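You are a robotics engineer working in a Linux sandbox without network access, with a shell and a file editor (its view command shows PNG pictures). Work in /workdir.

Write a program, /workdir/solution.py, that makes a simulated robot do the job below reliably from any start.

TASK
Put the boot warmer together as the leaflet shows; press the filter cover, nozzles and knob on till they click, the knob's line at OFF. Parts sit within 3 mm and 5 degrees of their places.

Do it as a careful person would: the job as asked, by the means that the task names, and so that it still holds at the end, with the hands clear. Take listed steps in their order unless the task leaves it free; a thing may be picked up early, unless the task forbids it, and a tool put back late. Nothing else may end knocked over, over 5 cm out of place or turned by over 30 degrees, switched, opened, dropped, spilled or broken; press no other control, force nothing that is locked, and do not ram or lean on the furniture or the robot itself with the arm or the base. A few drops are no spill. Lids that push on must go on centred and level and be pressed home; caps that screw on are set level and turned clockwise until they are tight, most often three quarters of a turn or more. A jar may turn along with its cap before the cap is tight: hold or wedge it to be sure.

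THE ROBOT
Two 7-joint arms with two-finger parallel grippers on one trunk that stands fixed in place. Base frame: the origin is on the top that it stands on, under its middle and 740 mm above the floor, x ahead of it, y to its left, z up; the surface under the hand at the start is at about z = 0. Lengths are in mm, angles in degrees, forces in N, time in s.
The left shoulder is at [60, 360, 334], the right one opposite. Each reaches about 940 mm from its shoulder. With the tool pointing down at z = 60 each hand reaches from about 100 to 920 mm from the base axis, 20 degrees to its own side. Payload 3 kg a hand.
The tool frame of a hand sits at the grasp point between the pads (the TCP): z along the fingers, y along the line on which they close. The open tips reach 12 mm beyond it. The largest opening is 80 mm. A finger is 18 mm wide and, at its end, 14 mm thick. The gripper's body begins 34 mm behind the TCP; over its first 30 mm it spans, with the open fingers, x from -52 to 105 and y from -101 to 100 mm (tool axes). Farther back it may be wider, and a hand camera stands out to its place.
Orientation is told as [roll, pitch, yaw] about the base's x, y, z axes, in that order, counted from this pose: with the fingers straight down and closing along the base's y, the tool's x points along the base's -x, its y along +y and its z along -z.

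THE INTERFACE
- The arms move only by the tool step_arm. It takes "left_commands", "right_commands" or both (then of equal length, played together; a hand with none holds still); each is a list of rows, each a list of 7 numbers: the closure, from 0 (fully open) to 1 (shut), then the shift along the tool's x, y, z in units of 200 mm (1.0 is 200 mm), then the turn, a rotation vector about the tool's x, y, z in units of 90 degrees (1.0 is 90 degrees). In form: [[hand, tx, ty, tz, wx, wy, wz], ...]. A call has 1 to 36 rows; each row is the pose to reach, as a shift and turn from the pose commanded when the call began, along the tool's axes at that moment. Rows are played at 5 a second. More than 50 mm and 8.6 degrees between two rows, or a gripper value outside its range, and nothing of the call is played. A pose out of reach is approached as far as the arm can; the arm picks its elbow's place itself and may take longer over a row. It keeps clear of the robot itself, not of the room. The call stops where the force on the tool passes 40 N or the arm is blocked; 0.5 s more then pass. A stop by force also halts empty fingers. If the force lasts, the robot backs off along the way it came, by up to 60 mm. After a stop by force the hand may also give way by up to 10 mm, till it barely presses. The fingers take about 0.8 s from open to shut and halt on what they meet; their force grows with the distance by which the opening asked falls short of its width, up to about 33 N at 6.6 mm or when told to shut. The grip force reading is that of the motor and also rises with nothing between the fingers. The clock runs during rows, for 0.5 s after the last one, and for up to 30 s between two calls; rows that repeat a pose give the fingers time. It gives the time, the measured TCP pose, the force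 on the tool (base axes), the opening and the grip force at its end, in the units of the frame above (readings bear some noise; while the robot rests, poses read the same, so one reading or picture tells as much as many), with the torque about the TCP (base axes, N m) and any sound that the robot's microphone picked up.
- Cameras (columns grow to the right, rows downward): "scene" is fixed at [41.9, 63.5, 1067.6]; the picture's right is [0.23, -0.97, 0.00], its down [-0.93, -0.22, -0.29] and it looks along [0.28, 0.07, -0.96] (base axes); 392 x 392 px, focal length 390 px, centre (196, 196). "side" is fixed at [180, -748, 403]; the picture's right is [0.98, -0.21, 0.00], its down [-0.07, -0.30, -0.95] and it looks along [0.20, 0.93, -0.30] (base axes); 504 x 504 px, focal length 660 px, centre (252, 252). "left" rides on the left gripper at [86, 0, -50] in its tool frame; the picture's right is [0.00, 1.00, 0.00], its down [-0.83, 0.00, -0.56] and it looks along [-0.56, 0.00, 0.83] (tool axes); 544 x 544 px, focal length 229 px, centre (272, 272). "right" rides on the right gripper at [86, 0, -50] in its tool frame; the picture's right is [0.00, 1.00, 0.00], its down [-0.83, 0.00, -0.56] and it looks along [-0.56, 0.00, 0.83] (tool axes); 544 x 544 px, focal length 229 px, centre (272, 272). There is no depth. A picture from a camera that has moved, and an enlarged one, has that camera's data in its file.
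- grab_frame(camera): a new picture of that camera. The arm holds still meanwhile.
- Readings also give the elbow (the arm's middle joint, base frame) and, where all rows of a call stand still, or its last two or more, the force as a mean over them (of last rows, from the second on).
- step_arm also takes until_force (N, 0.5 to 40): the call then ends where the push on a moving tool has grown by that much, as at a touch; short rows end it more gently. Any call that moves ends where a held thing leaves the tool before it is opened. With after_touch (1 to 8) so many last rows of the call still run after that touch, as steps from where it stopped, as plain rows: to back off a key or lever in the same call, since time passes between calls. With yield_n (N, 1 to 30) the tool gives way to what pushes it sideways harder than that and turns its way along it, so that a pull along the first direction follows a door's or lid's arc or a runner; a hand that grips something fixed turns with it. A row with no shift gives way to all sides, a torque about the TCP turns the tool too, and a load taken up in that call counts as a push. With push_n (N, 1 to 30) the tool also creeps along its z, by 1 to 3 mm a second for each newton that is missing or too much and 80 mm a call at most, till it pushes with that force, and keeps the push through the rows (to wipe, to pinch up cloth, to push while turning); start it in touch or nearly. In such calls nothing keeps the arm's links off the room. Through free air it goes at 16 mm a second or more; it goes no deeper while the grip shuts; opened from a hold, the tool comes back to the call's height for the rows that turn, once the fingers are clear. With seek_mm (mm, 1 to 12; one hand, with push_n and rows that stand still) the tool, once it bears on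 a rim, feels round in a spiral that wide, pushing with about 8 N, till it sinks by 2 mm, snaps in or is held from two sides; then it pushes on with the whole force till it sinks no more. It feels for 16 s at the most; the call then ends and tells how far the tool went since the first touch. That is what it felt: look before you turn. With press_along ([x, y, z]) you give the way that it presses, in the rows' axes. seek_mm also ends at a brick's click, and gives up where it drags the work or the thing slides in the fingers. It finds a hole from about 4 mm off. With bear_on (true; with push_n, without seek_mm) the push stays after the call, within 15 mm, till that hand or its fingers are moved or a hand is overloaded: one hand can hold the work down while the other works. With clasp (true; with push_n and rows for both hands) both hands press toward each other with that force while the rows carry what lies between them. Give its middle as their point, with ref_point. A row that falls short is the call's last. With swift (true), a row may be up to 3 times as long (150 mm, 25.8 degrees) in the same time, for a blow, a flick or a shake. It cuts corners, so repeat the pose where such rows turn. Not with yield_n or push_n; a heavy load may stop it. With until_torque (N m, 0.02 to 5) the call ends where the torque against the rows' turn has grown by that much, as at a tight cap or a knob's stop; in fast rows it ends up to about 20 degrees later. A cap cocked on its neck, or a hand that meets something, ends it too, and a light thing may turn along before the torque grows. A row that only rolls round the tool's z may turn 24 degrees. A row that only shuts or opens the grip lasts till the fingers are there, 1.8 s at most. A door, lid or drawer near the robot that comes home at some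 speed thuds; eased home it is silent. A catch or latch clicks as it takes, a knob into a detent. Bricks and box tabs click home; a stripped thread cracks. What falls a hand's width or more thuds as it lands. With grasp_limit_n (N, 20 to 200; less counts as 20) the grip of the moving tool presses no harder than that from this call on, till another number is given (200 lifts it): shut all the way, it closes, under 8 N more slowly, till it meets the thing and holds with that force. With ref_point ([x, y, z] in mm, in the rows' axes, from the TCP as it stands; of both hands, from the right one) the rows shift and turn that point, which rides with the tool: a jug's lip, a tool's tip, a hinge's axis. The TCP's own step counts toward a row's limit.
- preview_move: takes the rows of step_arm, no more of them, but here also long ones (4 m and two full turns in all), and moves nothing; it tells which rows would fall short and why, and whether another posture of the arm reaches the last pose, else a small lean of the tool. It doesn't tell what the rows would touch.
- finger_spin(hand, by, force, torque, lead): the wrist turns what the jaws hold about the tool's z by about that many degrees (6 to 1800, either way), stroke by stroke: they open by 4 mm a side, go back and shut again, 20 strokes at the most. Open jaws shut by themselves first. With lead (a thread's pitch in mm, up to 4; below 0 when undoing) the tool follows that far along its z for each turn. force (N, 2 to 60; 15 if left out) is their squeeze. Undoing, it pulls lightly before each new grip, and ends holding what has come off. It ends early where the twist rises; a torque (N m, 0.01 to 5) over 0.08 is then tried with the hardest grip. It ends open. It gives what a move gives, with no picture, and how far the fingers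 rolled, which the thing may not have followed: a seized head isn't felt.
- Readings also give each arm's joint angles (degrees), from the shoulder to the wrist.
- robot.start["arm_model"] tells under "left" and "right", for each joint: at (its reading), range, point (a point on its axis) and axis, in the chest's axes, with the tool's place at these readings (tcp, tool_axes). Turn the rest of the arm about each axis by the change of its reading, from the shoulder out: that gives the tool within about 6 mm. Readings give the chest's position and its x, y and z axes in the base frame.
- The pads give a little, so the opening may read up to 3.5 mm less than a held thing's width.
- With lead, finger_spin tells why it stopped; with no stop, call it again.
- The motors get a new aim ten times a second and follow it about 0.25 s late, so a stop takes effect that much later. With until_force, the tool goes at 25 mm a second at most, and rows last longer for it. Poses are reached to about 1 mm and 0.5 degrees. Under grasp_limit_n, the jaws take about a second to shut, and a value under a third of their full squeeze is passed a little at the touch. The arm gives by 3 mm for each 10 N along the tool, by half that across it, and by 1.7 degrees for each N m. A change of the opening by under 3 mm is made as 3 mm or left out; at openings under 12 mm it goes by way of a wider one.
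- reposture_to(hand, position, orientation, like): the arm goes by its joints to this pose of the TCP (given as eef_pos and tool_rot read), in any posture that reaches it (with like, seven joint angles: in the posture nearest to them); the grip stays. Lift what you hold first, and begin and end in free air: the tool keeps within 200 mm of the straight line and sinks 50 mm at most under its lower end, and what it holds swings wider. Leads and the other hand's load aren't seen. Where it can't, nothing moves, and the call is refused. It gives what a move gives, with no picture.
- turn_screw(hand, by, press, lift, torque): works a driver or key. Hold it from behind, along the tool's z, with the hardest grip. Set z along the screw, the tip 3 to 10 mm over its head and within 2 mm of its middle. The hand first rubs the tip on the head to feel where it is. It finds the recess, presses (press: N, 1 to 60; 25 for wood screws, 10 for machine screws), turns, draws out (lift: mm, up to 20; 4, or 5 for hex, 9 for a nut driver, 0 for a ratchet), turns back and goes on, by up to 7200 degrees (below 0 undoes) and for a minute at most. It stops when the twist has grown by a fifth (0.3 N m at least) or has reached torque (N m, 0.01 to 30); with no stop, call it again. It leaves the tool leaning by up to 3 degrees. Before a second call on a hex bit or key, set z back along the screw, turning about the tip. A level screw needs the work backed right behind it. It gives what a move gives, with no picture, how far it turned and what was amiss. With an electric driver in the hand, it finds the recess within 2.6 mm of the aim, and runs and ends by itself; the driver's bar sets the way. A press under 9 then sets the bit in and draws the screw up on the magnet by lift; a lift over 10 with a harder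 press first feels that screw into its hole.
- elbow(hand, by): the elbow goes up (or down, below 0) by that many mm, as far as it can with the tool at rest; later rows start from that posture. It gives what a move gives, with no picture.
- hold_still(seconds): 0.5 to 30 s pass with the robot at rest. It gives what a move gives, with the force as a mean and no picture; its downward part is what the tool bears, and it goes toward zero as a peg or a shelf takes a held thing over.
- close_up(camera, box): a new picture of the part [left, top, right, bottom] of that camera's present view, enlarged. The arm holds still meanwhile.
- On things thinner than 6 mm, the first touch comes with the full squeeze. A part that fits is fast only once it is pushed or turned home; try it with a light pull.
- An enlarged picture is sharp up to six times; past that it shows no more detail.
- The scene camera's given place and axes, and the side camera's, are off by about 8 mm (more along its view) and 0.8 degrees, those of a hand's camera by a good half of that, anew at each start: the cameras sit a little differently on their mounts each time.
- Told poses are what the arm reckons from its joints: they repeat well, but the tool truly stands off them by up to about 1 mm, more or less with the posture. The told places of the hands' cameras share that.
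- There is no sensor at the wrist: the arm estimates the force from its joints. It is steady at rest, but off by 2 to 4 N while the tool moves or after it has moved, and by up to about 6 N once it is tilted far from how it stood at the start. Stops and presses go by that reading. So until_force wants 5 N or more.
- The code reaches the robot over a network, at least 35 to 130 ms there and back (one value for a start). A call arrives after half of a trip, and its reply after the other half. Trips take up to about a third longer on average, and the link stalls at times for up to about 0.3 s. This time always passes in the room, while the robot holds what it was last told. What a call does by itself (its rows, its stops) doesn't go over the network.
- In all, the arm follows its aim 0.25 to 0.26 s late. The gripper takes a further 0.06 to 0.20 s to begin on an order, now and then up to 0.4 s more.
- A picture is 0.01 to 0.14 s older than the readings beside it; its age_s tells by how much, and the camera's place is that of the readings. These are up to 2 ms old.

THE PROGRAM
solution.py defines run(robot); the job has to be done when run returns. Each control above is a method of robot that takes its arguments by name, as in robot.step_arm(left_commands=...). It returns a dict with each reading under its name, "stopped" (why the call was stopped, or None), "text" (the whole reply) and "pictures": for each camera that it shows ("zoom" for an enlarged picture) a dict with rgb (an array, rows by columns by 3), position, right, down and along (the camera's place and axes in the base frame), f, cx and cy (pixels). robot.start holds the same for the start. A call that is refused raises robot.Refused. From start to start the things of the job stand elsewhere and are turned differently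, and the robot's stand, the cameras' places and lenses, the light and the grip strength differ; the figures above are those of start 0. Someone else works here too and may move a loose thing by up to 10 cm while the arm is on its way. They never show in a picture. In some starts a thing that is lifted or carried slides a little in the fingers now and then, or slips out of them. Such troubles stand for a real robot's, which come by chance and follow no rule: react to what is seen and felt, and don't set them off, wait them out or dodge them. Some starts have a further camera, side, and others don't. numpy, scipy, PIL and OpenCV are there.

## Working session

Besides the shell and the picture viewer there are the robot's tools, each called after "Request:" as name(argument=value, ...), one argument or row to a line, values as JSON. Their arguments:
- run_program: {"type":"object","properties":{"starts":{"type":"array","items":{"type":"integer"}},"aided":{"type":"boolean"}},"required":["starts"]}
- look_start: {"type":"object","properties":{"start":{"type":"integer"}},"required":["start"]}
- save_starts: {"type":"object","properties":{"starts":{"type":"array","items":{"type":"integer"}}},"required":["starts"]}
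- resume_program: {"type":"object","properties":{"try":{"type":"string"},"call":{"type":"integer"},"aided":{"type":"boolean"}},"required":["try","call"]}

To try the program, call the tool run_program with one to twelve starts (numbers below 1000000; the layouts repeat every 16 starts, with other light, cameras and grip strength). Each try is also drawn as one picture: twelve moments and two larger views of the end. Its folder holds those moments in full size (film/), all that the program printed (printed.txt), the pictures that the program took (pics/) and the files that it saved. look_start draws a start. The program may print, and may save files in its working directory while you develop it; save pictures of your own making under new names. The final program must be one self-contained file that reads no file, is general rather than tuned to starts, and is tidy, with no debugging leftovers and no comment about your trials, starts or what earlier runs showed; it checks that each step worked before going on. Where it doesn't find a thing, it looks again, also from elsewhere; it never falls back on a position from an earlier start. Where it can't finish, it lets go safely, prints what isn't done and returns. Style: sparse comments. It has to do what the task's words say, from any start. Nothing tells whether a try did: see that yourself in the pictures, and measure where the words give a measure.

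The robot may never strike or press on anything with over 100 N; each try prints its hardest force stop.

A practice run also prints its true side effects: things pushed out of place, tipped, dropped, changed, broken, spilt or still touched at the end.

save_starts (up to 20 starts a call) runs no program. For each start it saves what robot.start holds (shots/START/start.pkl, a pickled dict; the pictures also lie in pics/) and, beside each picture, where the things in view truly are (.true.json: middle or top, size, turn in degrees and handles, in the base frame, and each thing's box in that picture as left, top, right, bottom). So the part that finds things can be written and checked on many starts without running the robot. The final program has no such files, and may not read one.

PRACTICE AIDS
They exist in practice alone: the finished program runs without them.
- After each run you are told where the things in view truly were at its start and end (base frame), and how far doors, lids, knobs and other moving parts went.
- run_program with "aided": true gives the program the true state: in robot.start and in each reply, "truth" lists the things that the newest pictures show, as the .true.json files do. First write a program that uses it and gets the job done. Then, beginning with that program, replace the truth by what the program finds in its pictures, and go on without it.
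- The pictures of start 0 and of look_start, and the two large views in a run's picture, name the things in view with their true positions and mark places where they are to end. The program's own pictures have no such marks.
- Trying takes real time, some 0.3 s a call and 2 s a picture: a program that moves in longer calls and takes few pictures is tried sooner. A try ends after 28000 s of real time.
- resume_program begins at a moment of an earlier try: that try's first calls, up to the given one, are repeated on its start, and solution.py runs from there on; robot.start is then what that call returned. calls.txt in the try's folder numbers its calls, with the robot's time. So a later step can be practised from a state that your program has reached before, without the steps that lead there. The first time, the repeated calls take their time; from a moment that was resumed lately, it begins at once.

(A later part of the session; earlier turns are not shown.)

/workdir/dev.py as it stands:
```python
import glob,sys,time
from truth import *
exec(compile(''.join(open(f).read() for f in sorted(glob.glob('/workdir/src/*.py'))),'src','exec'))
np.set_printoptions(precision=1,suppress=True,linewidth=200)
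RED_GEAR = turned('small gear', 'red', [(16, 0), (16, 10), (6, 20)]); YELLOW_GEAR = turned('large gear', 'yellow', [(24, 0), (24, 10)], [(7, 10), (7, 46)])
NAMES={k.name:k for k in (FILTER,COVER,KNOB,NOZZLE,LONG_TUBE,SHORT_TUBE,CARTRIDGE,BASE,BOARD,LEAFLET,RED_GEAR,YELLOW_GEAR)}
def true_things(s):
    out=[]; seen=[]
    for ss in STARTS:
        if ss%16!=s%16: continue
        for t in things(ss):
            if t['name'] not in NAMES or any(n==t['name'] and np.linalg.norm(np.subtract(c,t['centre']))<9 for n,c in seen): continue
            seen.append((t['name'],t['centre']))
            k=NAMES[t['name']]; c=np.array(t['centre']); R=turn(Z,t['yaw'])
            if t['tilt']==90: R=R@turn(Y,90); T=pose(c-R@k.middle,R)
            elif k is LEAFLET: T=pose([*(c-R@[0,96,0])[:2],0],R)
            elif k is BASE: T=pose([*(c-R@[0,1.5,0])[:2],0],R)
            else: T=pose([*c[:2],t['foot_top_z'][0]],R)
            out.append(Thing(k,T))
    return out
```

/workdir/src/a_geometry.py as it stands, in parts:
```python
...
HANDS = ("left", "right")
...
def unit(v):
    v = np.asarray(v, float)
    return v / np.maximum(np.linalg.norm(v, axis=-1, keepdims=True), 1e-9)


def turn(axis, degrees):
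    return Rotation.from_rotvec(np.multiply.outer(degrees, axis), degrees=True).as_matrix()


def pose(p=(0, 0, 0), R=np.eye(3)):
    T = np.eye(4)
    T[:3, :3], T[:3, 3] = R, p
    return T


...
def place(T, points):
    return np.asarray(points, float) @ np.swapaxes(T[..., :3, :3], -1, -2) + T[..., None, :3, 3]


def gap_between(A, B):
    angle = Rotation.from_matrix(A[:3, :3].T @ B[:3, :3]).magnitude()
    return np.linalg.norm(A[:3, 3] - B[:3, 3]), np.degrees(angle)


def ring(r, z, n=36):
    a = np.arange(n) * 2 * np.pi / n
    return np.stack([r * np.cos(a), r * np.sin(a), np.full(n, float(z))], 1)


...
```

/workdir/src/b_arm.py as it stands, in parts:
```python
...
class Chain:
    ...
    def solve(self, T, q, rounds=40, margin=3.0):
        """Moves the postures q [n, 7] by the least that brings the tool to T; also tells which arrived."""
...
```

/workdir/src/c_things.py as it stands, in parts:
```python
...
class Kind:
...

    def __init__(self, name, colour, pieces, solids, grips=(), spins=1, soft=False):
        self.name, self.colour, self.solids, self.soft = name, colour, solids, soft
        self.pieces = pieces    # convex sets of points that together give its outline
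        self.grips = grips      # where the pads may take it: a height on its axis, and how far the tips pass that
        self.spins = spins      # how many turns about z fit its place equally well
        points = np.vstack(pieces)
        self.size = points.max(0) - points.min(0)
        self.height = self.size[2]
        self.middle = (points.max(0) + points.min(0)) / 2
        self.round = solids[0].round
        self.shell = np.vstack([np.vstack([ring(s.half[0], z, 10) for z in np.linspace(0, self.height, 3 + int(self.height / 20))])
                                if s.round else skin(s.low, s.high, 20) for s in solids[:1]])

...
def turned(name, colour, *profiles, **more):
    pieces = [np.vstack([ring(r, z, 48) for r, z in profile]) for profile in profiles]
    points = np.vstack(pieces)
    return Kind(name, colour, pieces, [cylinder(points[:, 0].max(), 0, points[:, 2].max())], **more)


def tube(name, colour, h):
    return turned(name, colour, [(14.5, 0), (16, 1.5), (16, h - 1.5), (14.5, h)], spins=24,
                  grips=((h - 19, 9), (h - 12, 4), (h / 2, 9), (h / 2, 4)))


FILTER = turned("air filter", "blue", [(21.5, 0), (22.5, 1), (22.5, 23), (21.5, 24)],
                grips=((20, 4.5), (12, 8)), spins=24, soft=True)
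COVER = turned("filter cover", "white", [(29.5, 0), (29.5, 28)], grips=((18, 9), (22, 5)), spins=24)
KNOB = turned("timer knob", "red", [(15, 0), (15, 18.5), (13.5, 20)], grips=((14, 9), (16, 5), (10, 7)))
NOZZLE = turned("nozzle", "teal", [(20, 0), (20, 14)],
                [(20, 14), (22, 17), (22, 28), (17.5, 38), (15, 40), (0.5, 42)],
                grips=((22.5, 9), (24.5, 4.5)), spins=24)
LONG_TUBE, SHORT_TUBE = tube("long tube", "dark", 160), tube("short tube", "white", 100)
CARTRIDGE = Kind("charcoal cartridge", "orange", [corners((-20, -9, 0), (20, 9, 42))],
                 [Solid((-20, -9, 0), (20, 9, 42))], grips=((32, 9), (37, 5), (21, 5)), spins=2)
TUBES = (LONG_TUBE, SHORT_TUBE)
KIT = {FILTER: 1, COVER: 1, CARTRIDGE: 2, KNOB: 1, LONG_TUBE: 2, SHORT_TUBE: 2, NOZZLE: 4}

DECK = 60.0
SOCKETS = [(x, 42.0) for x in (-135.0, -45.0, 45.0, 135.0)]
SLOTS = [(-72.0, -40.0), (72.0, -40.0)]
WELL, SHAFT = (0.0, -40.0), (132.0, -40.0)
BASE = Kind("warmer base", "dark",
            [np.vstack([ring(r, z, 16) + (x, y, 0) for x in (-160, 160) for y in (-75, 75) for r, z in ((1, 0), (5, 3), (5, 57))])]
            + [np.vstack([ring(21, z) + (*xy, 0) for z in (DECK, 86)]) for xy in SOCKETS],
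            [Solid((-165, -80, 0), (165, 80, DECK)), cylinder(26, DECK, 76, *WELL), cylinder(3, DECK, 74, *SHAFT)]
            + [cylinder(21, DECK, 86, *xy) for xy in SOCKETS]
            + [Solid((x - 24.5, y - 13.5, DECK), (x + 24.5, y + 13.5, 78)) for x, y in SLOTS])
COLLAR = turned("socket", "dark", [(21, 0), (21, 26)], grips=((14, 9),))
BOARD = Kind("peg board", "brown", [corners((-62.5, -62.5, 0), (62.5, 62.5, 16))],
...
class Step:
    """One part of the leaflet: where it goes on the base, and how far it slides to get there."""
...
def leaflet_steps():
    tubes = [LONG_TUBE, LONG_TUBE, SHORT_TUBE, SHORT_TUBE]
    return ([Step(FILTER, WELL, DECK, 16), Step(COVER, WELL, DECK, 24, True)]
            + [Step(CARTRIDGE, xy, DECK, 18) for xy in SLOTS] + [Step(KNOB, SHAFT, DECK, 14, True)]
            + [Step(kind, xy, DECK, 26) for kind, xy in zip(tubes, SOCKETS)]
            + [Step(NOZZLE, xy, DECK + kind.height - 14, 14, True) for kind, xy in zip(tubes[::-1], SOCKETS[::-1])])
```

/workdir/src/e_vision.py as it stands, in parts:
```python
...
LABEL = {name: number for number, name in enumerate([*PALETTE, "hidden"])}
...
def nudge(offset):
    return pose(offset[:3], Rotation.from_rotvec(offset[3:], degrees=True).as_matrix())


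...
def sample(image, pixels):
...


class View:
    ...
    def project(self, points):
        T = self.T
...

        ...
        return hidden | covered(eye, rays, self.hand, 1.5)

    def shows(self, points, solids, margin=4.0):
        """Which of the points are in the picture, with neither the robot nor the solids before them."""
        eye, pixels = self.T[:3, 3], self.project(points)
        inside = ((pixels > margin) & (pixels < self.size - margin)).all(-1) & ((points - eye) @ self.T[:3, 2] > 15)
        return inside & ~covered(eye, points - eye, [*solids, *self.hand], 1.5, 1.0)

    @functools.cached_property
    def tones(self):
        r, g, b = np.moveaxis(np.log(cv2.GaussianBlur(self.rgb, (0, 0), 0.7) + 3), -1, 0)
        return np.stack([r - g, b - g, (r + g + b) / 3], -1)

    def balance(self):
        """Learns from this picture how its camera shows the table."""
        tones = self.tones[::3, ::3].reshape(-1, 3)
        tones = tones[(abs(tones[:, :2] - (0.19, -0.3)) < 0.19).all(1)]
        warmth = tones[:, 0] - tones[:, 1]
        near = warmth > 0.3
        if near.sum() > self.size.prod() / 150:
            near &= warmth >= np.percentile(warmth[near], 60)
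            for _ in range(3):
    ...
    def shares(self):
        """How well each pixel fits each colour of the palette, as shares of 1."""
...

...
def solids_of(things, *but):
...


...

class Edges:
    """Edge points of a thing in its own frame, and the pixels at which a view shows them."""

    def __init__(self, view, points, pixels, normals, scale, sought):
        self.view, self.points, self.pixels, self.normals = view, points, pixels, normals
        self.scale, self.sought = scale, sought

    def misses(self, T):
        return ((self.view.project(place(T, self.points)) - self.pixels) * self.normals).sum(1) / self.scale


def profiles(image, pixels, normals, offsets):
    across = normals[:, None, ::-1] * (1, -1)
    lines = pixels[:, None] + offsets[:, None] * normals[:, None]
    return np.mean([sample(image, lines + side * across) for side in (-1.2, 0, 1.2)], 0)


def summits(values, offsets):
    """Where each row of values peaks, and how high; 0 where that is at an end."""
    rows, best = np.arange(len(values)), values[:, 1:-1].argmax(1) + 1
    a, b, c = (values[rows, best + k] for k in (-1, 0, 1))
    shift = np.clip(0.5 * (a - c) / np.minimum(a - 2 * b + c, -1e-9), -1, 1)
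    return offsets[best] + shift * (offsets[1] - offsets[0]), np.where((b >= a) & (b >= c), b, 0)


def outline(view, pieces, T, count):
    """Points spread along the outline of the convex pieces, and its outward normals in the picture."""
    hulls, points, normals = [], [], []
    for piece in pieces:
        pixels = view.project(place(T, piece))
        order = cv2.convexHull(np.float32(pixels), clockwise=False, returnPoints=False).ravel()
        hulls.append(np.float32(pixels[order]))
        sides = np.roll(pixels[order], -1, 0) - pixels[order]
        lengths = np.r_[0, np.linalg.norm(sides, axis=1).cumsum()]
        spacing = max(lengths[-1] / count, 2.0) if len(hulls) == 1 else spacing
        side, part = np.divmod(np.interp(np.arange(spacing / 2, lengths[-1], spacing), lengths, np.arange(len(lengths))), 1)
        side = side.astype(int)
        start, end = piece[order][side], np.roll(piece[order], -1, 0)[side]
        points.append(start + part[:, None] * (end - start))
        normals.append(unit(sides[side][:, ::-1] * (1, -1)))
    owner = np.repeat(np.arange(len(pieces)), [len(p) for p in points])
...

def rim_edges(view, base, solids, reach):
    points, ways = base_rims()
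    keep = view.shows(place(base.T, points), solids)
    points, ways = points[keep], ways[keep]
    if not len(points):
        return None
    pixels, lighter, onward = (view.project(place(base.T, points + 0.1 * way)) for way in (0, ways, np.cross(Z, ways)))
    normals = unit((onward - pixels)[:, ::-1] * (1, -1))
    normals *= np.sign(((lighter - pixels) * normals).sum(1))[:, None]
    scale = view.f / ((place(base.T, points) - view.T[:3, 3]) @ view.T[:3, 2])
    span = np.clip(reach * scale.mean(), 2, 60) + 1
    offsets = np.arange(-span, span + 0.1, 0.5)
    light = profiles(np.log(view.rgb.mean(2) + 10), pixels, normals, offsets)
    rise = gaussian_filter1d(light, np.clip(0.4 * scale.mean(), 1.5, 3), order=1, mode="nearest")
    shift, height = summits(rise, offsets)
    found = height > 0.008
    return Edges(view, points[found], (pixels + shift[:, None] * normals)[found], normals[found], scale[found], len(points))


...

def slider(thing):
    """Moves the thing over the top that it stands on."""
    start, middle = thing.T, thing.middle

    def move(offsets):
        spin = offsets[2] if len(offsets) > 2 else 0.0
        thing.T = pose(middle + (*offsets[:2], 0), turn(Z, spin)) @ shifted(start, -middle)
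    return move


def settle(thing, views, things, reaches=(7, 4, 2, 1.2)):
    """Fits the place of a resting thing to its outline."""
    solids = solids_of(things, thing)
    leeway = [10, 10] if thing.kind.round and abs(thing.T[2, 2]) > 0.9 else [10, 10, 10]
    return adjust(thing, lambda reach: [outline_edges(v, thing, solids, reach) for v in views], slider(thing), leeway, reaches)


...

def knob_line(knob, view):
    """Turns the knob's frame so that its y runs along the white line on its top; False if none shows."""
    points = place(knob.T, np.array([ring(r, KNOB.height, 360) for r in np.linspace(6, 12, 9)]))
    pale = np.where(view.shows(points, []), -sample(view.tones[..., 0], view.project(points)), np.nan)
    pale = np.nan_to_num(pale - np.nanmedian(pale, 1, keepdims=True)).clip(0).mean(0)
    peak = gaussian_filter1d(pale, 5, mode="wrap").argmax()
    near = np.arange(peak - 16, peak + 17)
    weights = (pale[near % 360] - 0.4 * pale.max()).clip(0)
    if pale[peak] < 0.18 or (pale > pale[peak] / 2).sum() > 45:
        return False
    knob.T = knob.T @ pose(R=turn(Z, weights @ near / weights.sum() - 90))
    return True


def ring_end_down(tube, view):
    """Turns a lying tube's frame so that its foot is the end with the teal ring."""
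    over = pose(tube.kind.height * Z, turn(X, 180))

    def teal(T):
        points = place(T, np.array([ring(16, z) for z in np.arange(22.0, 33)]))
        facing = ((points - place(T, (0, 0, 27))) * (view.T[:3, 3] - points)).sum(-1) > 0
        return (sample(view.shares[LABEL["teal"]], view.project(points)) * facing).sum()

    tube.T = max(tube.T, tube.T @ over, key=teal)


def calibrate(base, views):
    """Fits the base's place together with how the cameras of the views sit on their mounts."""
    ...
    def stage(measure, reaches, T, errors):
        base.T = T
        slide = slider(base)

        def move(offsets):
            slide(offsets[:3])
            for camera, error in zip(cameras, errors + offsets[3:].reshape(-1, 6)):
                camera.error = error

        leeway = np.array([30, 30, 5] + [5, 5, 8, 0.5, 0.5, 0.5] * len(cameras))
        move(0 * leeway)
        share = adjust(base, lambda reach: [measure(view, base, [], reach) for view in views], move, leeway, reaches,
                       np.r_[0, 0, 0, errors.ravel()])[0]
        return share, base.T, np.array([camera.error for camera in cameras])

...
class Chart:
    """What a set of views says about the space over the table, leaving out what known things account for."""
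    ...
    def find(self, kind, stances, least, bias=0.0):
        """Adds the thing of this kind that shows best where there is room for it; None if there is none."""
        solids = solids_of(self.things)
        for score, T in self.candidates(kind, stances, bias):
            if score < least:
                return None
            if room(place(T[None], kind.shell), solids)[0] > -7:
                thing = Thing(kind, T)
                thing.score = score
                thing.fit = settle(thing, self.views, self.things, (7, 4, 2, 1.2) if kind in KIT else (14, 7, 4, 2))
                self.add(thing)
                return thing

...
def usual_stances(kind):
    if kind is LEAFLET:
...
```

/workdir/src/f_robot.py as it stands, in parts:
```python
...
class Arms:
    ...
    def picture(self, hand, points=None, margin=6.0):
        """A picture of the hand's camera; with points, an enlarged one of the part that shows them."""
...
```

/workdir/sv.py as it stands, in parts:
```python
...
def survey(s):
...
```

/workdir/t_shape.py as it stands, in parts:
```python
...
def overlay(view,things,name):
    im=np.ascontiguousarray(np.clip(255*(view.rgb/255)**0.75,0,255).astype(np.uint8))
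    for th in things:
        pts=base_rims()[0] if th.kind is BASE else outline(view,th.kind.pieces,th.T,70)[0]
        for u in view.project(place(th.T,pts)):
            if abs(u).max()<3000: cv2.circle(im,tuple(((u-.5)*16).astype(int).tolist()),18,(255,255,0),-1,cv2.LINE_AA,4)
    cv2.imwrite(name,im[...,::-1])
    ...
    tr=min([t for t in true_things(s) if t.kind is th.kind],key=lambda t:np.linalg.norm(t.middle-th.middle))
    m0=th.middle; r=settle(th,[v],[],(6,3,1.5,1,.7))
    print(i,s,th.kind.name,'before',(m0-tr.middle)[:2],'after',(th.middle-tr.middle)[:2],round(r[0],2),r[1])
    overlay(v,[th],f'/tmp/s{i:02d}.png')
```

View /tmp/t.png

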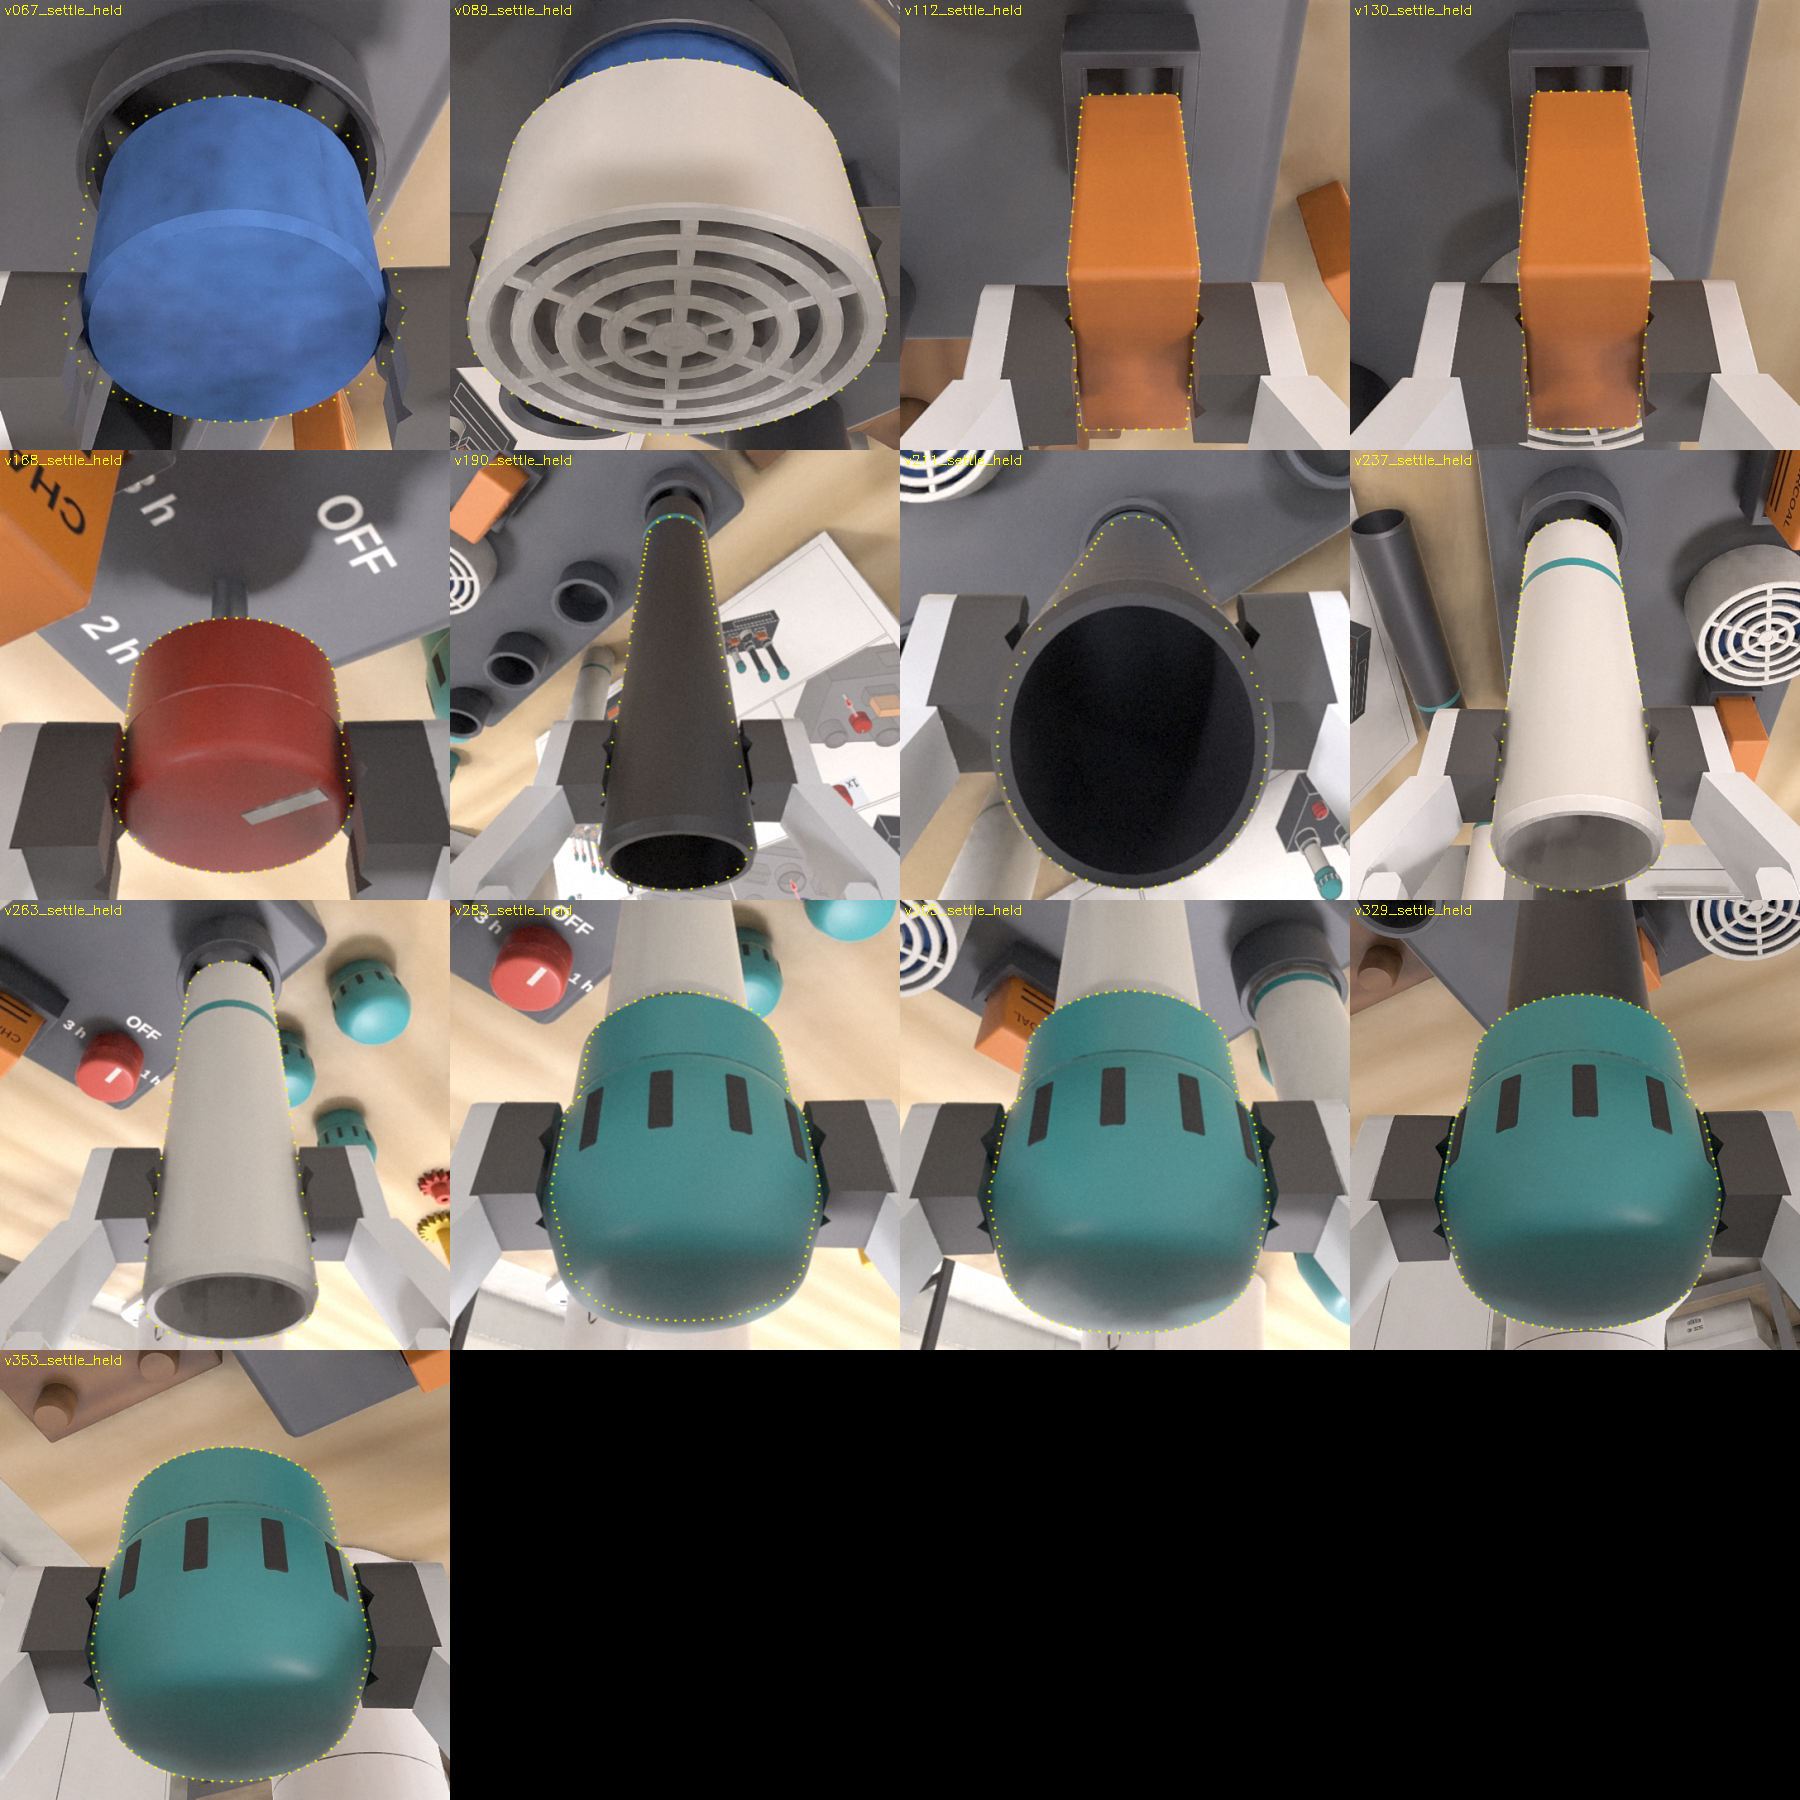

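```bash
cd /workdir; cp -r src /tmp/src_v1; cat t_cal.py; python3 - <<'E'
s=open('src/e_vision.py').read()
a=s.index('class Edges:'); b=s.index('def slider(')
new='''class Edges:
    """Points on a thing's edges in its own frame, and how clearly a view shows an edge along the line across each."""

    def __init__(self, view, T, points, normals, reach):
        self.view, self.points, self.normals = view, points, normals
        self.pixels = view.project(place(T, points))
        self.scale = view.f / ((place(T, points) - view.T[:3, 3]) @ view.T[:3, 2])
        span = np.clip(reach * self.scale.mean(), 2, 250)
        self.step = np.clip(span / 20, 0.45, 3)
        self.offsets = self.step * np.arange(-int(span / self.step) - 4, int(span / self.step) + 5)

    def rise(self, image, blur=2.0):
        """By how much the image steps up along each line."""
        lines = self.pixels[:, None] + self.offsets[:, None] * self.normals[:, None]
        aside = max(1.2, self.step) * self.normals[:, None, ::-1] * (1, -1)
        values = np.mean([sample(image, lines + side * aside) for side in (-1, 0, 1)], 0)
        return 2.5 * blur * gaussian_filter1d(values, blur, axis=1, order=1, mode="nearest")

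    def rate(self, clarity):
        """Takes the clearest place on each line for the edge."""
        self.clarity = clarity
        values = clarity * (1 - 0.3 * (self.offsets / self.offsets[-1]) ** 2)
        rows, best = np.arange(len(values)), values[:, 1:-1].argmax(1) + 1
        a, b, c = (values[rows, best + k] for k in (-1, 0, 1))
        self.shifts = self.offsets[best] + self.step * np.clip(0.5 * (a - c) / np.minimum(a - 2 * b + c, -1e-9), -1, 1)
        self.found = (b >= a) & (b >= c) & (b > 0.15)
        return self

    def moved(self, T):
        """How far along its line each point lies, in pixels, with the thing at T."""
        return ((self.view.project(place(T, self.points)) - self.pixels) * self.normals).sum(1)

    def misses(self, T):
        return ((self.moved(T) - self.shifts) / self.scale)[self.found]

    def support(self, moved):
        columns = np.clip(np.int32((moved - self.offsets[0]) / self.step + 0.5), 0, len(self.offsets) - 1)
        return self.clarity[np.arange(len(self.points)), columns].sum(-1)


def outline(view, pieces, T, count):
    """Points spread along the outline of the convex pieces, and its outward normals in the picture."""
    hulls, points, normals = [], [], []
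    for piece in pieces:
        pixels = view.project(place(T, piece))
        order = cv2.convexHull(np.float32(pixels), clockwise=False, returnPoints=False).ravel()
        hulls.append(np.float32(pixels[order]))
        sides = np.roll(pixels[order], -1, 0) - pixels[order]
        lengths = np.r_[0, np.linalg.norm(sides, axis=1).cumsum()]
        spacing = max(lengths[-1] / count, 2.0) if len(hulls) == 1 else spacing
        side, part = np.divmod(np.interp(np.arange(spacing / 2, lengths[-1], spacing), lengths, np.arange(len(lengths))), 1)
        side = side.astype(int)
        start, end = piece[order][side], np.roll(piece[order], -1, 0)[side]
        points.append(start + part[:, None] * (end - start))
        normals.append(unit(sides[side][:, ::-1] * (1, -1)))
    owner = np.repeat(np.arange(len(pieces)), [len(p) for p in points])
    points, normals = np.vstack(points), np.vstack(normals)
    beyond = view.project(place(T, points)) + 1.5 * normals
    free = np.array([all(k == own or cv2.pointPolygonTest(hull, tuple(pixel), False) < 0 for k, hull in enumerate(hulls))
                     for own, pixel in zip(owner, beyond)], bool)
    return points[free], normals[free]


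def outline_edges(view, thing, solids, reach):
    """Looks within reach (mm) of the thing's expected outline for edges, most of all where its colour ends."""
    T, kind = thing.T, thing.kind
    points, normals = outline(view, kind.pieces, T, 140 if kind.size.max() > 90 else 70)
    keep = view.shows(place(T, points), solids)
    if keep.any():
        edges = Edges(view, T, points[keep], normals[keep], reach)
        contrast = np.linalg.norm(edges.rise(view.logs), axis=2)
        fading = -edges.rise(view.shares[LABEL[kind.colour]], max(3.0, 0.8 * edges.scale.mean() / edges.step))
        yield edges.rate(contrast / (contrast + 0.15) * (0.4 + 0.6 * np.clip(1.5 * fading, -0.4, 1)))


def mark_edges(view, thing, solids, reach):
    """Looks within reach (mm) for the rims and bands that the thing shows inside its outline."""
    T = thing.T
    for colour, points, ways, faces in thing.kind.marks:
        facing = (unit(view.T[:3, 3] - place(T, points)) * (faces @ T[:3, :3].T)).sum(1) > 0.04
        keep = facing & view.shows(place(T, points), solids)
        if keep.any():
            pixels, inward, onward = (view.project(place(T, points + 0.1 * way))[keep] for way in (0, ways, np.cross(faces, ways)))
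            normals = unit((onward - pixels)[:, ::-1] * (1, -1))
            edges = Edges(view, T, points[keep], normals * np.sign(((inward - pixels) * normals).sum(1))[:, None], reach)
            rise = edges.rise(view.shares[LABEL[colour]] if colour else view.logs.mean(2)).clip(0)
            yield edges.rate(rise / (rise + 0.2))


def all_edges(view, thing, solids, reach):
    return [*outline_edges(view, thing, solids, reach), *mark_edges(view, thing, solids, reach)]


def search(thing, edges, move, leeway):
    """The offsets at which the edges together show most clearly."""
    slopes = []
    for step in 1e-3 * np.diag(leeway):
        move(step)
        slopes.append([e.moved(thing.T) / 1e-3 for e in edges])
    random, best = np.random.default_rng(0), np.zeros((1, len(leeway)))
    for count, spread in ((5000, 0.6), (1500, 0.12), (1000, 0.04)):
        trials = np.vstack([best, best[random.integers(len(best), size=count)] + random.normal(0, spread, (count, len(leeway)))])
        support = sum(e.support(trials @ np.array(slope)) for e, slope in zip(edges, zip(*slopes)))
        best = trials[np.argsort(-support / (1 + 0.05 * (trials ** 2).sum(1)))[:25]]
    return best[0] * leeway


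def adjust(thing, measure, move, leeway, reaches, before=0.0):
    """Fits the offsets that `move` applies to the edges that `measure` finds, in ever narrower searches.

    Returns the share of the edge points sought that agree, and their number."""
    leeway, offsets = np.array(leeway, float), np.zeros(len(leeway))
    move(offsets)
    for stage, reach in enumerate(reaches):
        edges, slack = measure(reach), max(reach / 4, 0.2)
        if not edges:
            return 0.0, 0

        def misses(offsets):
            move(offsets)
            return np.concatenate([e.misses(thing.T) for e in edges]) / slack

        if stage == 0 and len(leeway) < 6:
            offsets = search(thing, edges, move, leeway)
        else:
            now = misses(offsets)
            slopes = np.array([misses(offsets + step) - now for step in 1e-3 * np.diag(leeway)]).T / 1e-3
            step, pull = np.zeros(len(leeway)), 9.0
            for _ in range(8):
                weighted = slopes.T / (1 + (now + slopes @ step) ** 2)
                step = -np.linalg.solve(weighted @ slopes + pull * np.eye(len(step)),
                                        weighted @ now + pull * (before + offsets) / leeway)
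            offsets = offsets + step * leeway
        move(offsets)
    good = sum((abs(e.misses(thing.T)) < np.maximum(0.45, 0.8 / e.scale[e.found])).sum() for e in edges)
    return good / sum(len(e.points) for e in edges), good


'''
s=s[:a]+new+s[b:]
a=s.index('def settle(thing'); b=s.index('def knob_line(')
new='''def in_views(find, views, thing, things):
    solids = solids_of(things, thing)
    return lambda reach: [edges for view in views for edges in find(view, thing, solids, reach)]


def settle(thing, views, things, reach=8.0):
    """Fits the place of a resting thing to its edges."""
    leeway = [0.7 * reach] * 2 + [8] * (not thing.kind.round or abs(thing.T[2, 2]) < 0.9)
    return adjust(thing, in_views(all_edges, views, thing, things), slider(thing), leeway, (1.5 * reach, 2, 1.2, 0.8))


def settle_base(base, views, things, leeway=(4, 4, 1)):
    return adjust(base, in_views(mark_edges, views, base, things), slider(base), leeway, (2.5 * leeway[0], 1.5, 1, 0.7))


def settle_held(part, tool, gap, view, things, leeway=(5, 1.5, 5, 4)):
    """Fits how the part sits between the pads: they let it slide in their plane and turn about their line."""
    grip = np.linalg.inv(tool) @ part.T
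    squash = np.diag([1, gap / part.kind.size[0] if part.kind.soft else 1, 1, 1])

    def move(offsets):
        part.T = tool @ squash @ nudge(np.r_[offsets[:3], 0, offsets[3], 0]) @ grip

    fit = adjust(part, in_views(all_edges, [view], part, things), move, leeway, (2.5 * leeway[0], 2, 1.2, 0.8))
    part.T = tool @ np.linalg.inv(tool @ squash) @ part.T
    return fit


'''
s=s[:a]+new+s[b:]
s=s.replace('''        move(0 * leeway)
        share = adjust(base, lambda reach: [measure(view, base, [], reach) for view in views], move, leeway, reaches,
                       np.r_[0, 0, 0, errors.ravel()])[0]
''','''        share = adjust(base, in_views(measure, views, base, []), move, leeway, reaches, np.r_[0, 0, 0, errors.ravel()])[0]
''').replace('rim_edges','mark_edges')
s=s.replace('''(7, 4, 2, 1.2) if kind in KIT else (14, 7, 4, 2))''','''7 if kind in KIT else 14)''')
s=s.replace('''    @functools.cached_property
    def tones(self):''','''    @functools.cached_property
    def logs(self):
        return np.log(self.rgb + 10)

    @functools.cached_property
    def tones(self):''')
open('src/e_vision.py','w').write(s)

s=open('src/c_things.py').read()
s=s.replace("spins=1, soft=False):","spins=1, soft=False, marks=()):")
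s=s.replace('''        points = np.vstack(pieces)
        self.size''','''        self.marks = marks      # edges on it: a colour (None for light), points, ways into that colour, and normals
        points = np.vstack(pieces)
        self.size''',1)
s=s.replace('''def tube(name, colour, h):
    return turned(name, colour, [(14.5, 0), (16, 1.5), (16, h - 1.5), (14.5, h)], spins=24,
                  grips=((h - 19, 9), (h - 12, 4), (h / 2, 9), (h / 2, 4)))
''','''def tube(name, colour, h):
    out = ring(1, 0, 48)
    up = 0 * out + Z
    marks = [(None, 13.6 * out + h * Z, out, up), (None, 13.6 * out, out, -up),
             ("teal", 16 * out + 25 * Z, up, out), ("teal", 16 * out + 29 * Z, -up, out)]
    return turned(name, colour, [(14.5, 0), (16, 1.5), (16, h - 1.5), (14.5, h)], spins=24, marks=marks,
                  grips=((h - 19, 9), (h - 12, 4), (h / 2, 9), (h / 2, 4)))


def base_rims():
    points, ways = [], []
    circles = [(xy, r, z) for xy in SOCKETS for r, z in ((-20.9, 86), (16.4, 84.4))]
    for xy, r, z in circles + [(WELL, 23.1, 75.5), (WELL, -25.9, 75.5), (SHAFT, -2.3, 73.3)]:
        way = ring(1, 0, 48 if abs(r) > 5 else 16)
        points.append(abs(r) * way + (*xy, z))
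        ways.append(np.sign(r) * way)
    for xy, (a, b, sign), side in itertools.product(SLOTS, ((20.7, 9.7, 1), (24.4, 13.4, -1)), (-1, 1)):
        for way, middle, along, count in ((Y, b * Y, 0.85 * a * X, 14), (X, a * X, 0.7 * b * Y, 7)):
            points.append((*xy, 78) + side * middle + np.linspace(-along, along, count))
            ways.append(np.tile(sign * side * way, (count, 1)))
    return None, np.vstack(points), np.vstack(ways), 0 * np.vstack(ways) + Z
''')
s=s.replace('''for x, y in SLOTS])
COLLAR''','''for x, y in SLOTS], marks=[base_rims()])
COLLAR''')
s=s.replace('''    return ([Step(FILTER, WELL, DECK, 16), Step(COVER, WELL, DECK, 24, True)]
            + [Step(CARTRIDGE, xy, DECK, 18) for xy in SLOTS] + [Step(KNOB, SHAFT, DECK, 14, True)]
            + [Step(kind, xy, DECK, 26) for kind, xy in zip(tubes, SOCKETS)]
            + [Step(NOZZLE, xy, DECK + kind.height - 14, 14, True) for kind, xy in zip(tubes[::-1], SOCKETS[::-1])])''','''    return ([Step(FILTER, WELL, 62, 14), Step(COVER, WELL, 62, 24, True)]
            + [Step(CARTRIDGE, xy, 62, 16) for xy in SLOTS] + [Step(KNOB, SHAFT, 63, 11, True)]
            + [Step(kind, xy, 62, 24) for kind, xy in zip(tubes, SOCKETS)]
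            + [Step(NOZZLE, xy, 48 + kind.height, 14, True) for kind, xy in zip(tubes[::-1], SOCKETS[::-1])])''')
open('src/c_things.py','w').write(s)
E
export OMP_NUM_THREADS=1; sed -i 's/settle(th,\[v\],\[\],(6,3,1.5,1,.7))/settle(th,[v],[])/; s/base_rims()\[0\]/base_rims()[1]/' t_shape.py; sed -i 's/base_rims()\[0\]/base_rims()[1]/' exp/debug.py; time python3 t_shape.py
```

```text
from sv import *
np.set_printoptions(precision=2)
out={}
for s in map(int,sys.argv[1:]):
    A,V,TH=survey(s); t0=time.time(); tb=[t for t in TH if t.kind is BASE][0]
    C=Chart(V['scene'],[]); c=C.candidates(BASE,stances(BASE,range(0,180,6)),[]); t1=time.time()
    base=Thing(BASE,c[0][1]); settle(base,V['scene'],[],(16,8,4))
    yaw=lambda T: np.degrees(np.arctan2(T[1,0],T[0,0]))
    e0=(base.T-tb.T)[:2,3]; y0=(yaw(base.T)-yaw(tb.T)+90)%180-90
    sh=calibrate(base,V['calib']+[V['survey'][k] for k in (2,3,6,7)])
    print(s,'score %.2f'%c[0][0],e0,'%.1f'%y0,'| share %.2f'%sh,(base.T-tb.T)[:2,3],'%.2f'%(yaw(base.T)-yaw(tb.T)),A.cameras['left'].error,A.cameras['right'].error,'t %.1f %.1f'%(t1-t0,time.time()-t1),flush=True)
    pickle.dump((base.T,{h:A.cameras[h].error for h in HANDS}),open(f'/tmp/cal{s}.pkl','wb'))Traceback (most recent call last):
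  File "/workdir/t_shape.py", line 22, in <module>
    m0=th.middle; r=settle(th,[v],[])
                    ~~~~~~^^^^^^^^^^^
  File "src", line 972, in settle
TypeError: can't multiply sequence by non-int of type 'numpy.bool'

real	0m0.451s
user	0m0.324s
sys	0m0.080s
```

```bash
cd /workdir; export OMP_NUM_THREADS=1; python3 - <<'E'
s=open('src/e_vision.py').read()
s=s.replace('''    leeway = [0.7 * reach] * 2 + [8] * (not thing.kind.round or abs(thing.T[2, 2]) < 0.9)
''','''    leeway = [0.7 * reach, 0.7 * reach, 8][:2 if thing.kind.round and abs(thing.T[2, 2]) > 0.9 else 3]
''')
a=s.index('def knob_line('); b=s.index('def ring_end_down')
s=s[:a]+'''def knob_line(knob, view):
    """Turns the knob's frame so that its y runs along the white line on its top; False if none shows."""
    steps = np.arange(-13.5, 13.6, 0.15)
    top = np.stack(np.meshgrid(steps, steps, KNOB.height), -1)[:, :, 0]
    inside = (np.hypot(top[..., 0], top[..., 1]) < 13.5) & view.shows(place(knob.T, top), [])
    if inside.mean() < 0.4:
        return False
    red = np.float32(sample(view.tones[..., 0], view.project(place(knob.T, top))))
    red[~inside] = np.median(red[inside])
    pale = cv2.morphologyEx(red, cv2.MORPH_BLACKHAT, cv2.getStructuringElement(cv2.MORPH_ELLIPSE, (35, 35))) * inside
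    _, patches = cv2.connectedComponents(np.uint8(pale > 0.55 * pale.max()))
    line = top[patches == patches.flat[pale.argmax()]][:, :2]
    if pale.max() < 0.12 or len(line) < 300:
        return False
    spreads, axes = np.linalg.eigh(np.cov(line.T))
    way = axes[:, 1] * np.sign(axes[:, 1] @ line.mean(0))
    if spreads[1] < 5 * spreads[0] or way @ unit(line.mean(0)) < 0.93:
        return False
    knob.T = knob.T @ pose(R=turn(Z, np.degrees(np.arctan2(way[1], way[0])) - 90))
    return True


'''+s[b:]
open('src/e_vision.py','w').write(s)
s=open('t_shape.py').read()
s=s.replace("    overlay(v,","    if th.kind is KNOB: print('   line',knob_line(th,v),gap_between(th.T,tr.T)[1],np.degrees(np.arctan2(th.T[1,0],th.T[0,0])))\n    overlay(v,")
open('t_shape.py','w').write(s)
E
cat > t_cal.py <<'E'
from sv import *
np.set_printoptions(precision=2)
for s in map(int,sys.argv[1:]):
    A,V,TH=survey(s); t0=time.time(); tb=[t for t in TH if t.kind is BASE][0]
    base=Chart(V['scene']).find(BASE,usual_stances(BASE),.4); t1=time.time()
    yaw=lambda T: np.degrees(np.arctan2(T[1,0],T[0,0]))
    e0=(base.T-tb.T)[:2,3]; y0=(yaw(base.T)-yaw(tb.T)+90)%180-90
    sh=calibrate(base,V['calib']+V['survey'])
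    print(s,e0,'%.1f'%y0,'| share %.2f'%sh,(base.T-tb.T)[:2,3],'%.2f'%(yaw(base.T)-yaw(tb.T)),A.cameras['left'].error,A.cameras['right'].error,'t %.1f %.1f'%(t1-t0,time.time()-t1),flush=True)
    pickle.dump((base.T,{h:A.cameras[h].error for h in HANDS}),open(f'/tmp/cal{s}.pkl','wb'))
E
(time python3 t_shape.py) > /tmp/a.txt 2>&1 & python3 t_cal.py $(seq 1 16); wait; cat /tmp/a.txt
```

```text
1 [11.79 -1.38] 0.4 | share 0.82 [-0.08 -0.43] 0.05 [ 1.85 -4.01  0.64 -0.37  0.39 -0.07] [-0.26 -1.59  0.77 -0.36  0.38 -0.28] t 0.6 2.1
2 [2.   3.81] 0.6 | share 0.89 [ 0.19 -0.58] 0.01 [ -1.59   1.73 -12.57  -0.63   0.07   0.32] [ 1.11 -1.49  8.46  0.02  0.05  0.04] t 0.6 2.0
3 [-5.26 12.46] 1.5 | share 0.84 [ 0.71 -0.3 ] 0.40 [-0.8   0.65 -1.16 -0.02 -0.04 -0.36] [-0.44 -0.3  14.12  0.25 -0.1  -0.24] t 0.6 2.0
4 [  5.52 -18.56] 1.3 | share 0.89 [-0.96 -0.44] 0.20 [ 2.02 -3.9   2.61 -0.05 -0.32  0.02] [ 0.73 -2.81  3.65 -0.71 -0.22  0.13] t 0.5 1.9
5 [1.59 7.11] -0.2 | share 0.85 [0.33 1.3 ] 0.24 [-2.03 -0.44 -2.84  0.13  0.42  0.15] [ 1.6   2.67 -3.91 -0.13 -0.13  0.21] t 0.6 2.0
6 [ 6.86 12.39] 0.2 | share 0.84 [0.07 1.11] 0.18 [-3.92  7.35 -0.4  -0.45  0.01  0.01] [ 1.39 -2.49  5.56 -0.39 -0.31  0.05] t 0.6 2.0
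7 [ 8.82 -3.67] -0.3 | share 0.82 [ 0.36 -0.21] 0.01 [-4.57  4.19 -1.82 -0.19  0.34 -0.28] [-5.12  4.84 -4.26  0.22 -0.04 -0.01] t 0.6 2.0
8 [ 2.1 -2. ] 0.4 | share 0.74 [0.64 0.09] -0.40 [ 2.94  2.16  0.33 -0.11  0.24  0.09] [ 4.6  -3.23 -1.53 -0.06 -0.17 -0.16] t 0.6 2.1
9 [ 4.74 23.15] 0.3 | share 0.85 [0.84 0.43] -0.06 [ 6.8   2.37  0.94 -0.11 -0.09  0.21] [ 3.46 -0.14  9.89  0.54  0.04 -0.27] t 0.6 2.1
10 [ 5.23 -9.65] -0.3 | share 0.78 [0.14 0.05] 0.01 [-1.69 -4.2   5.45 -0.48  0.01  0.54] [ 6.46 -4.8   8.18 -0.15 -0.04  0.2 ] t 0.6 1.9
11 [11.86  3.85] 0.4 | share 0.87 [1.05 0.86] 0.19 [ 1.19  0.37 -8.05  0.21  0.11  0.18] [ 1.87 -1.14  0.1  -0.24 -0.08  0.01] t 0.5 2.0
12 [-20.54  15.32] -0.4 | share 0.78 [0.2  0.42] -0.11 [ 1.74  1.72 -6.57 -0.3  -0.23  0.48] [ 1.58  1.31  0.29  0.08 -0.25 -0.07] t 0.5 2.0
13 [ 2.99 -5.1 ] -0.7 | share 0.77 [-0.15  0.77] 0.01 [ 0.99 -2.3   6.17 -0.39 -0.01 -0.63] [-1.12 -1.95 -5.17 -0.3  -0.13 -0.5 ] t 0.6 2.0
14 [ -6.88 -11.12] -2.3 | share 0.81 [ 0.89 -0.54] 0.48 [ 1.52 -2.56 -6.17 -0.33 -0.12 -0.02] [-6.31  1.05  0.51 -0.53  0.62  0.11] t 0.6 2.0
15 [26.58 10.43] -0.2 | share 0.82 [0.46 0.76] -0.01 [-2.1  -3.72 -6.78 -0.31 -0.03 -0.2 ] [ 3.03  2.43  4.85  0.37 -0.56  0.42] t 0.6 2.0
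16 [ -3.62 -14.42] -2.3 | share 0.81 [ 0.36 -0.02] -0.34 [ 0.02 -0.13 -2.87 -0.21  0.02 -0.21] [ 2.04 -4.29  7.17 -0.51  0.14 -0.14] t 0.6 2.1
0 2 air filter before [ 0.6 -0.9] after [ 0.4 -1.1] 1.0 70
1 2 air filter before [ 0.6 -0.9] after [ 0.3 -1.2] 1.0 70
2 2 filter cover before [ 0.6 -0.6] after [ 0.4 -0. ] 1.0 70
3 2 filter cover before [ 0.6 -0.6] after [ 0.1 -1. ] 1.0 70
4 2 filter cover before [ 0.6 -0.6] after [-0.3 -0.1] 1.0 70
5 2 charcoal cartridge before [ 0.6 -0.2] after [ 1.3 -0.3] 0.84 59
6 2 timer knob before [ 1.  -1.4] after [-1.1 -0.5] 1.0 70
   line True 0.1362080175719249 124.8637919824281
7 2 timer knob before [ 1.  -1.4] after [-0.1 -0.1] 0.89 62
   line True 0.05664628913961256 125.05664628913962
8 2 long tube before [ 0.6 -1.6] after [ 0.3 -1. ] 0.76 166
9 2 long tube before [ 0.6 -1.6] after [ 0.  -0.6] 0.94 177
10 2 long tube before [0.7 0.3] after [ 0.9 -0. ] 0.93 210
11 2 long tube before [0.7 0.3] after [ 0.3 -0.5] 0.81 176
12 2 long tube before [0.7 0.3] after [ 0.1 -0.3] 0.97 182
13 2 short tube before [ 0.8 -0.5] after [ 1.2 -0.7] 0.84 192
14 2 short tube before [ 0.8 -0.5] after [ 0.3 -0.5] 0.83 182
15 2 short tube before [ 0.8 -0.5] after [ 0.4 -0.2] 0.84 158
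16 2 nozzle before [ 0.7 -0.9] after [-0.3 -1.1] 0.9 80
17 2 nozzle before [ 0.7 -0.9] after [-0.1 -0.8] 0.91 79
18 2 nozzle before [ 0.8 -0.3] after [ 0.1 -0.6] 0.96 86
19 2 nozzle before [ 0.8 -0.3] after [ 0.2 -0.5] 0.94 83
20 2 nozzle before [ 0.8 -0.3] after [ 0.9 -0.7] 0.99 84
21 4 air filter before [-1.1 -1.8] after [ 1.2 -2.4] 1.0 70
22 4 air filter before [-1.1 -1.8] after [-2.3 -1.1] 1.0 70
23 4 filter cover before [-1.2 -0.9] after [-1.6 -2.6] 1.0 70
24 4 filter cover before [-1.2 -0.9] after [-1.9  0.2] 0.8 56
25 4 filter cover before [-1.2 -0.9] after [-1.4 -0.6] 0.5 35
26 4 charcoal cartridge before [-1.1 -0.7] after [-1.8 -1. ] 0.81 57
27 4 charcoal cartridge before [-1.1 -0.7] after [-2.1 -1.6] 0.93 65
28 4 timer knob before [-1.4 -0.2] after [ 1.9 -0.1] 0.99 69
   line True 0.1716869393859731 160.82831306061402
29 4 timer knob before [-1.4 -0.2] after [-0.8  1.4] 0.93 65
   line True 1.0359983846255192 162.03599838462554
30 4 long tube before [-1.4 -0.4] after [-1.2 -0. ] 0.89 202
31 4 long tube before [-1.4 -0.4] after [-2.  -0.2] 0.79 172
32 4 long tube before [-1.4 -0.4] after [-2.1 -0.3] 0.84 157
33 4 short tube before [-1.2 -1.4] after [-2.2 -0.6] 0.91 201
34 4 short tube before [-1.2 -1.4] after [-1.9 -1.4] 0.78 159
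35 4 short tube before [-1.2 -1.3] after [ 1.3 -2.1] 0.89 203
36 4 short tube before [-1.2 -1.3] after [-1.3  0.5] 0.91 202
37 4 short tube before [-1.2 -1.3] after [-1.4 -0.2] 0.89 174
38 4 nozzle before [-0.4 -0.9] after [-1.5  1.9] 0.92 83
39 4 nozzle before [-0.4 -0.9] after [0.6 1.5] 0.85 75
40 4 nozzle before [-0.4 -0.9] after [0.7 1.6] 0.65 55

real	0m6.652s
user	0m5.805s
sys	0m0.727s
```

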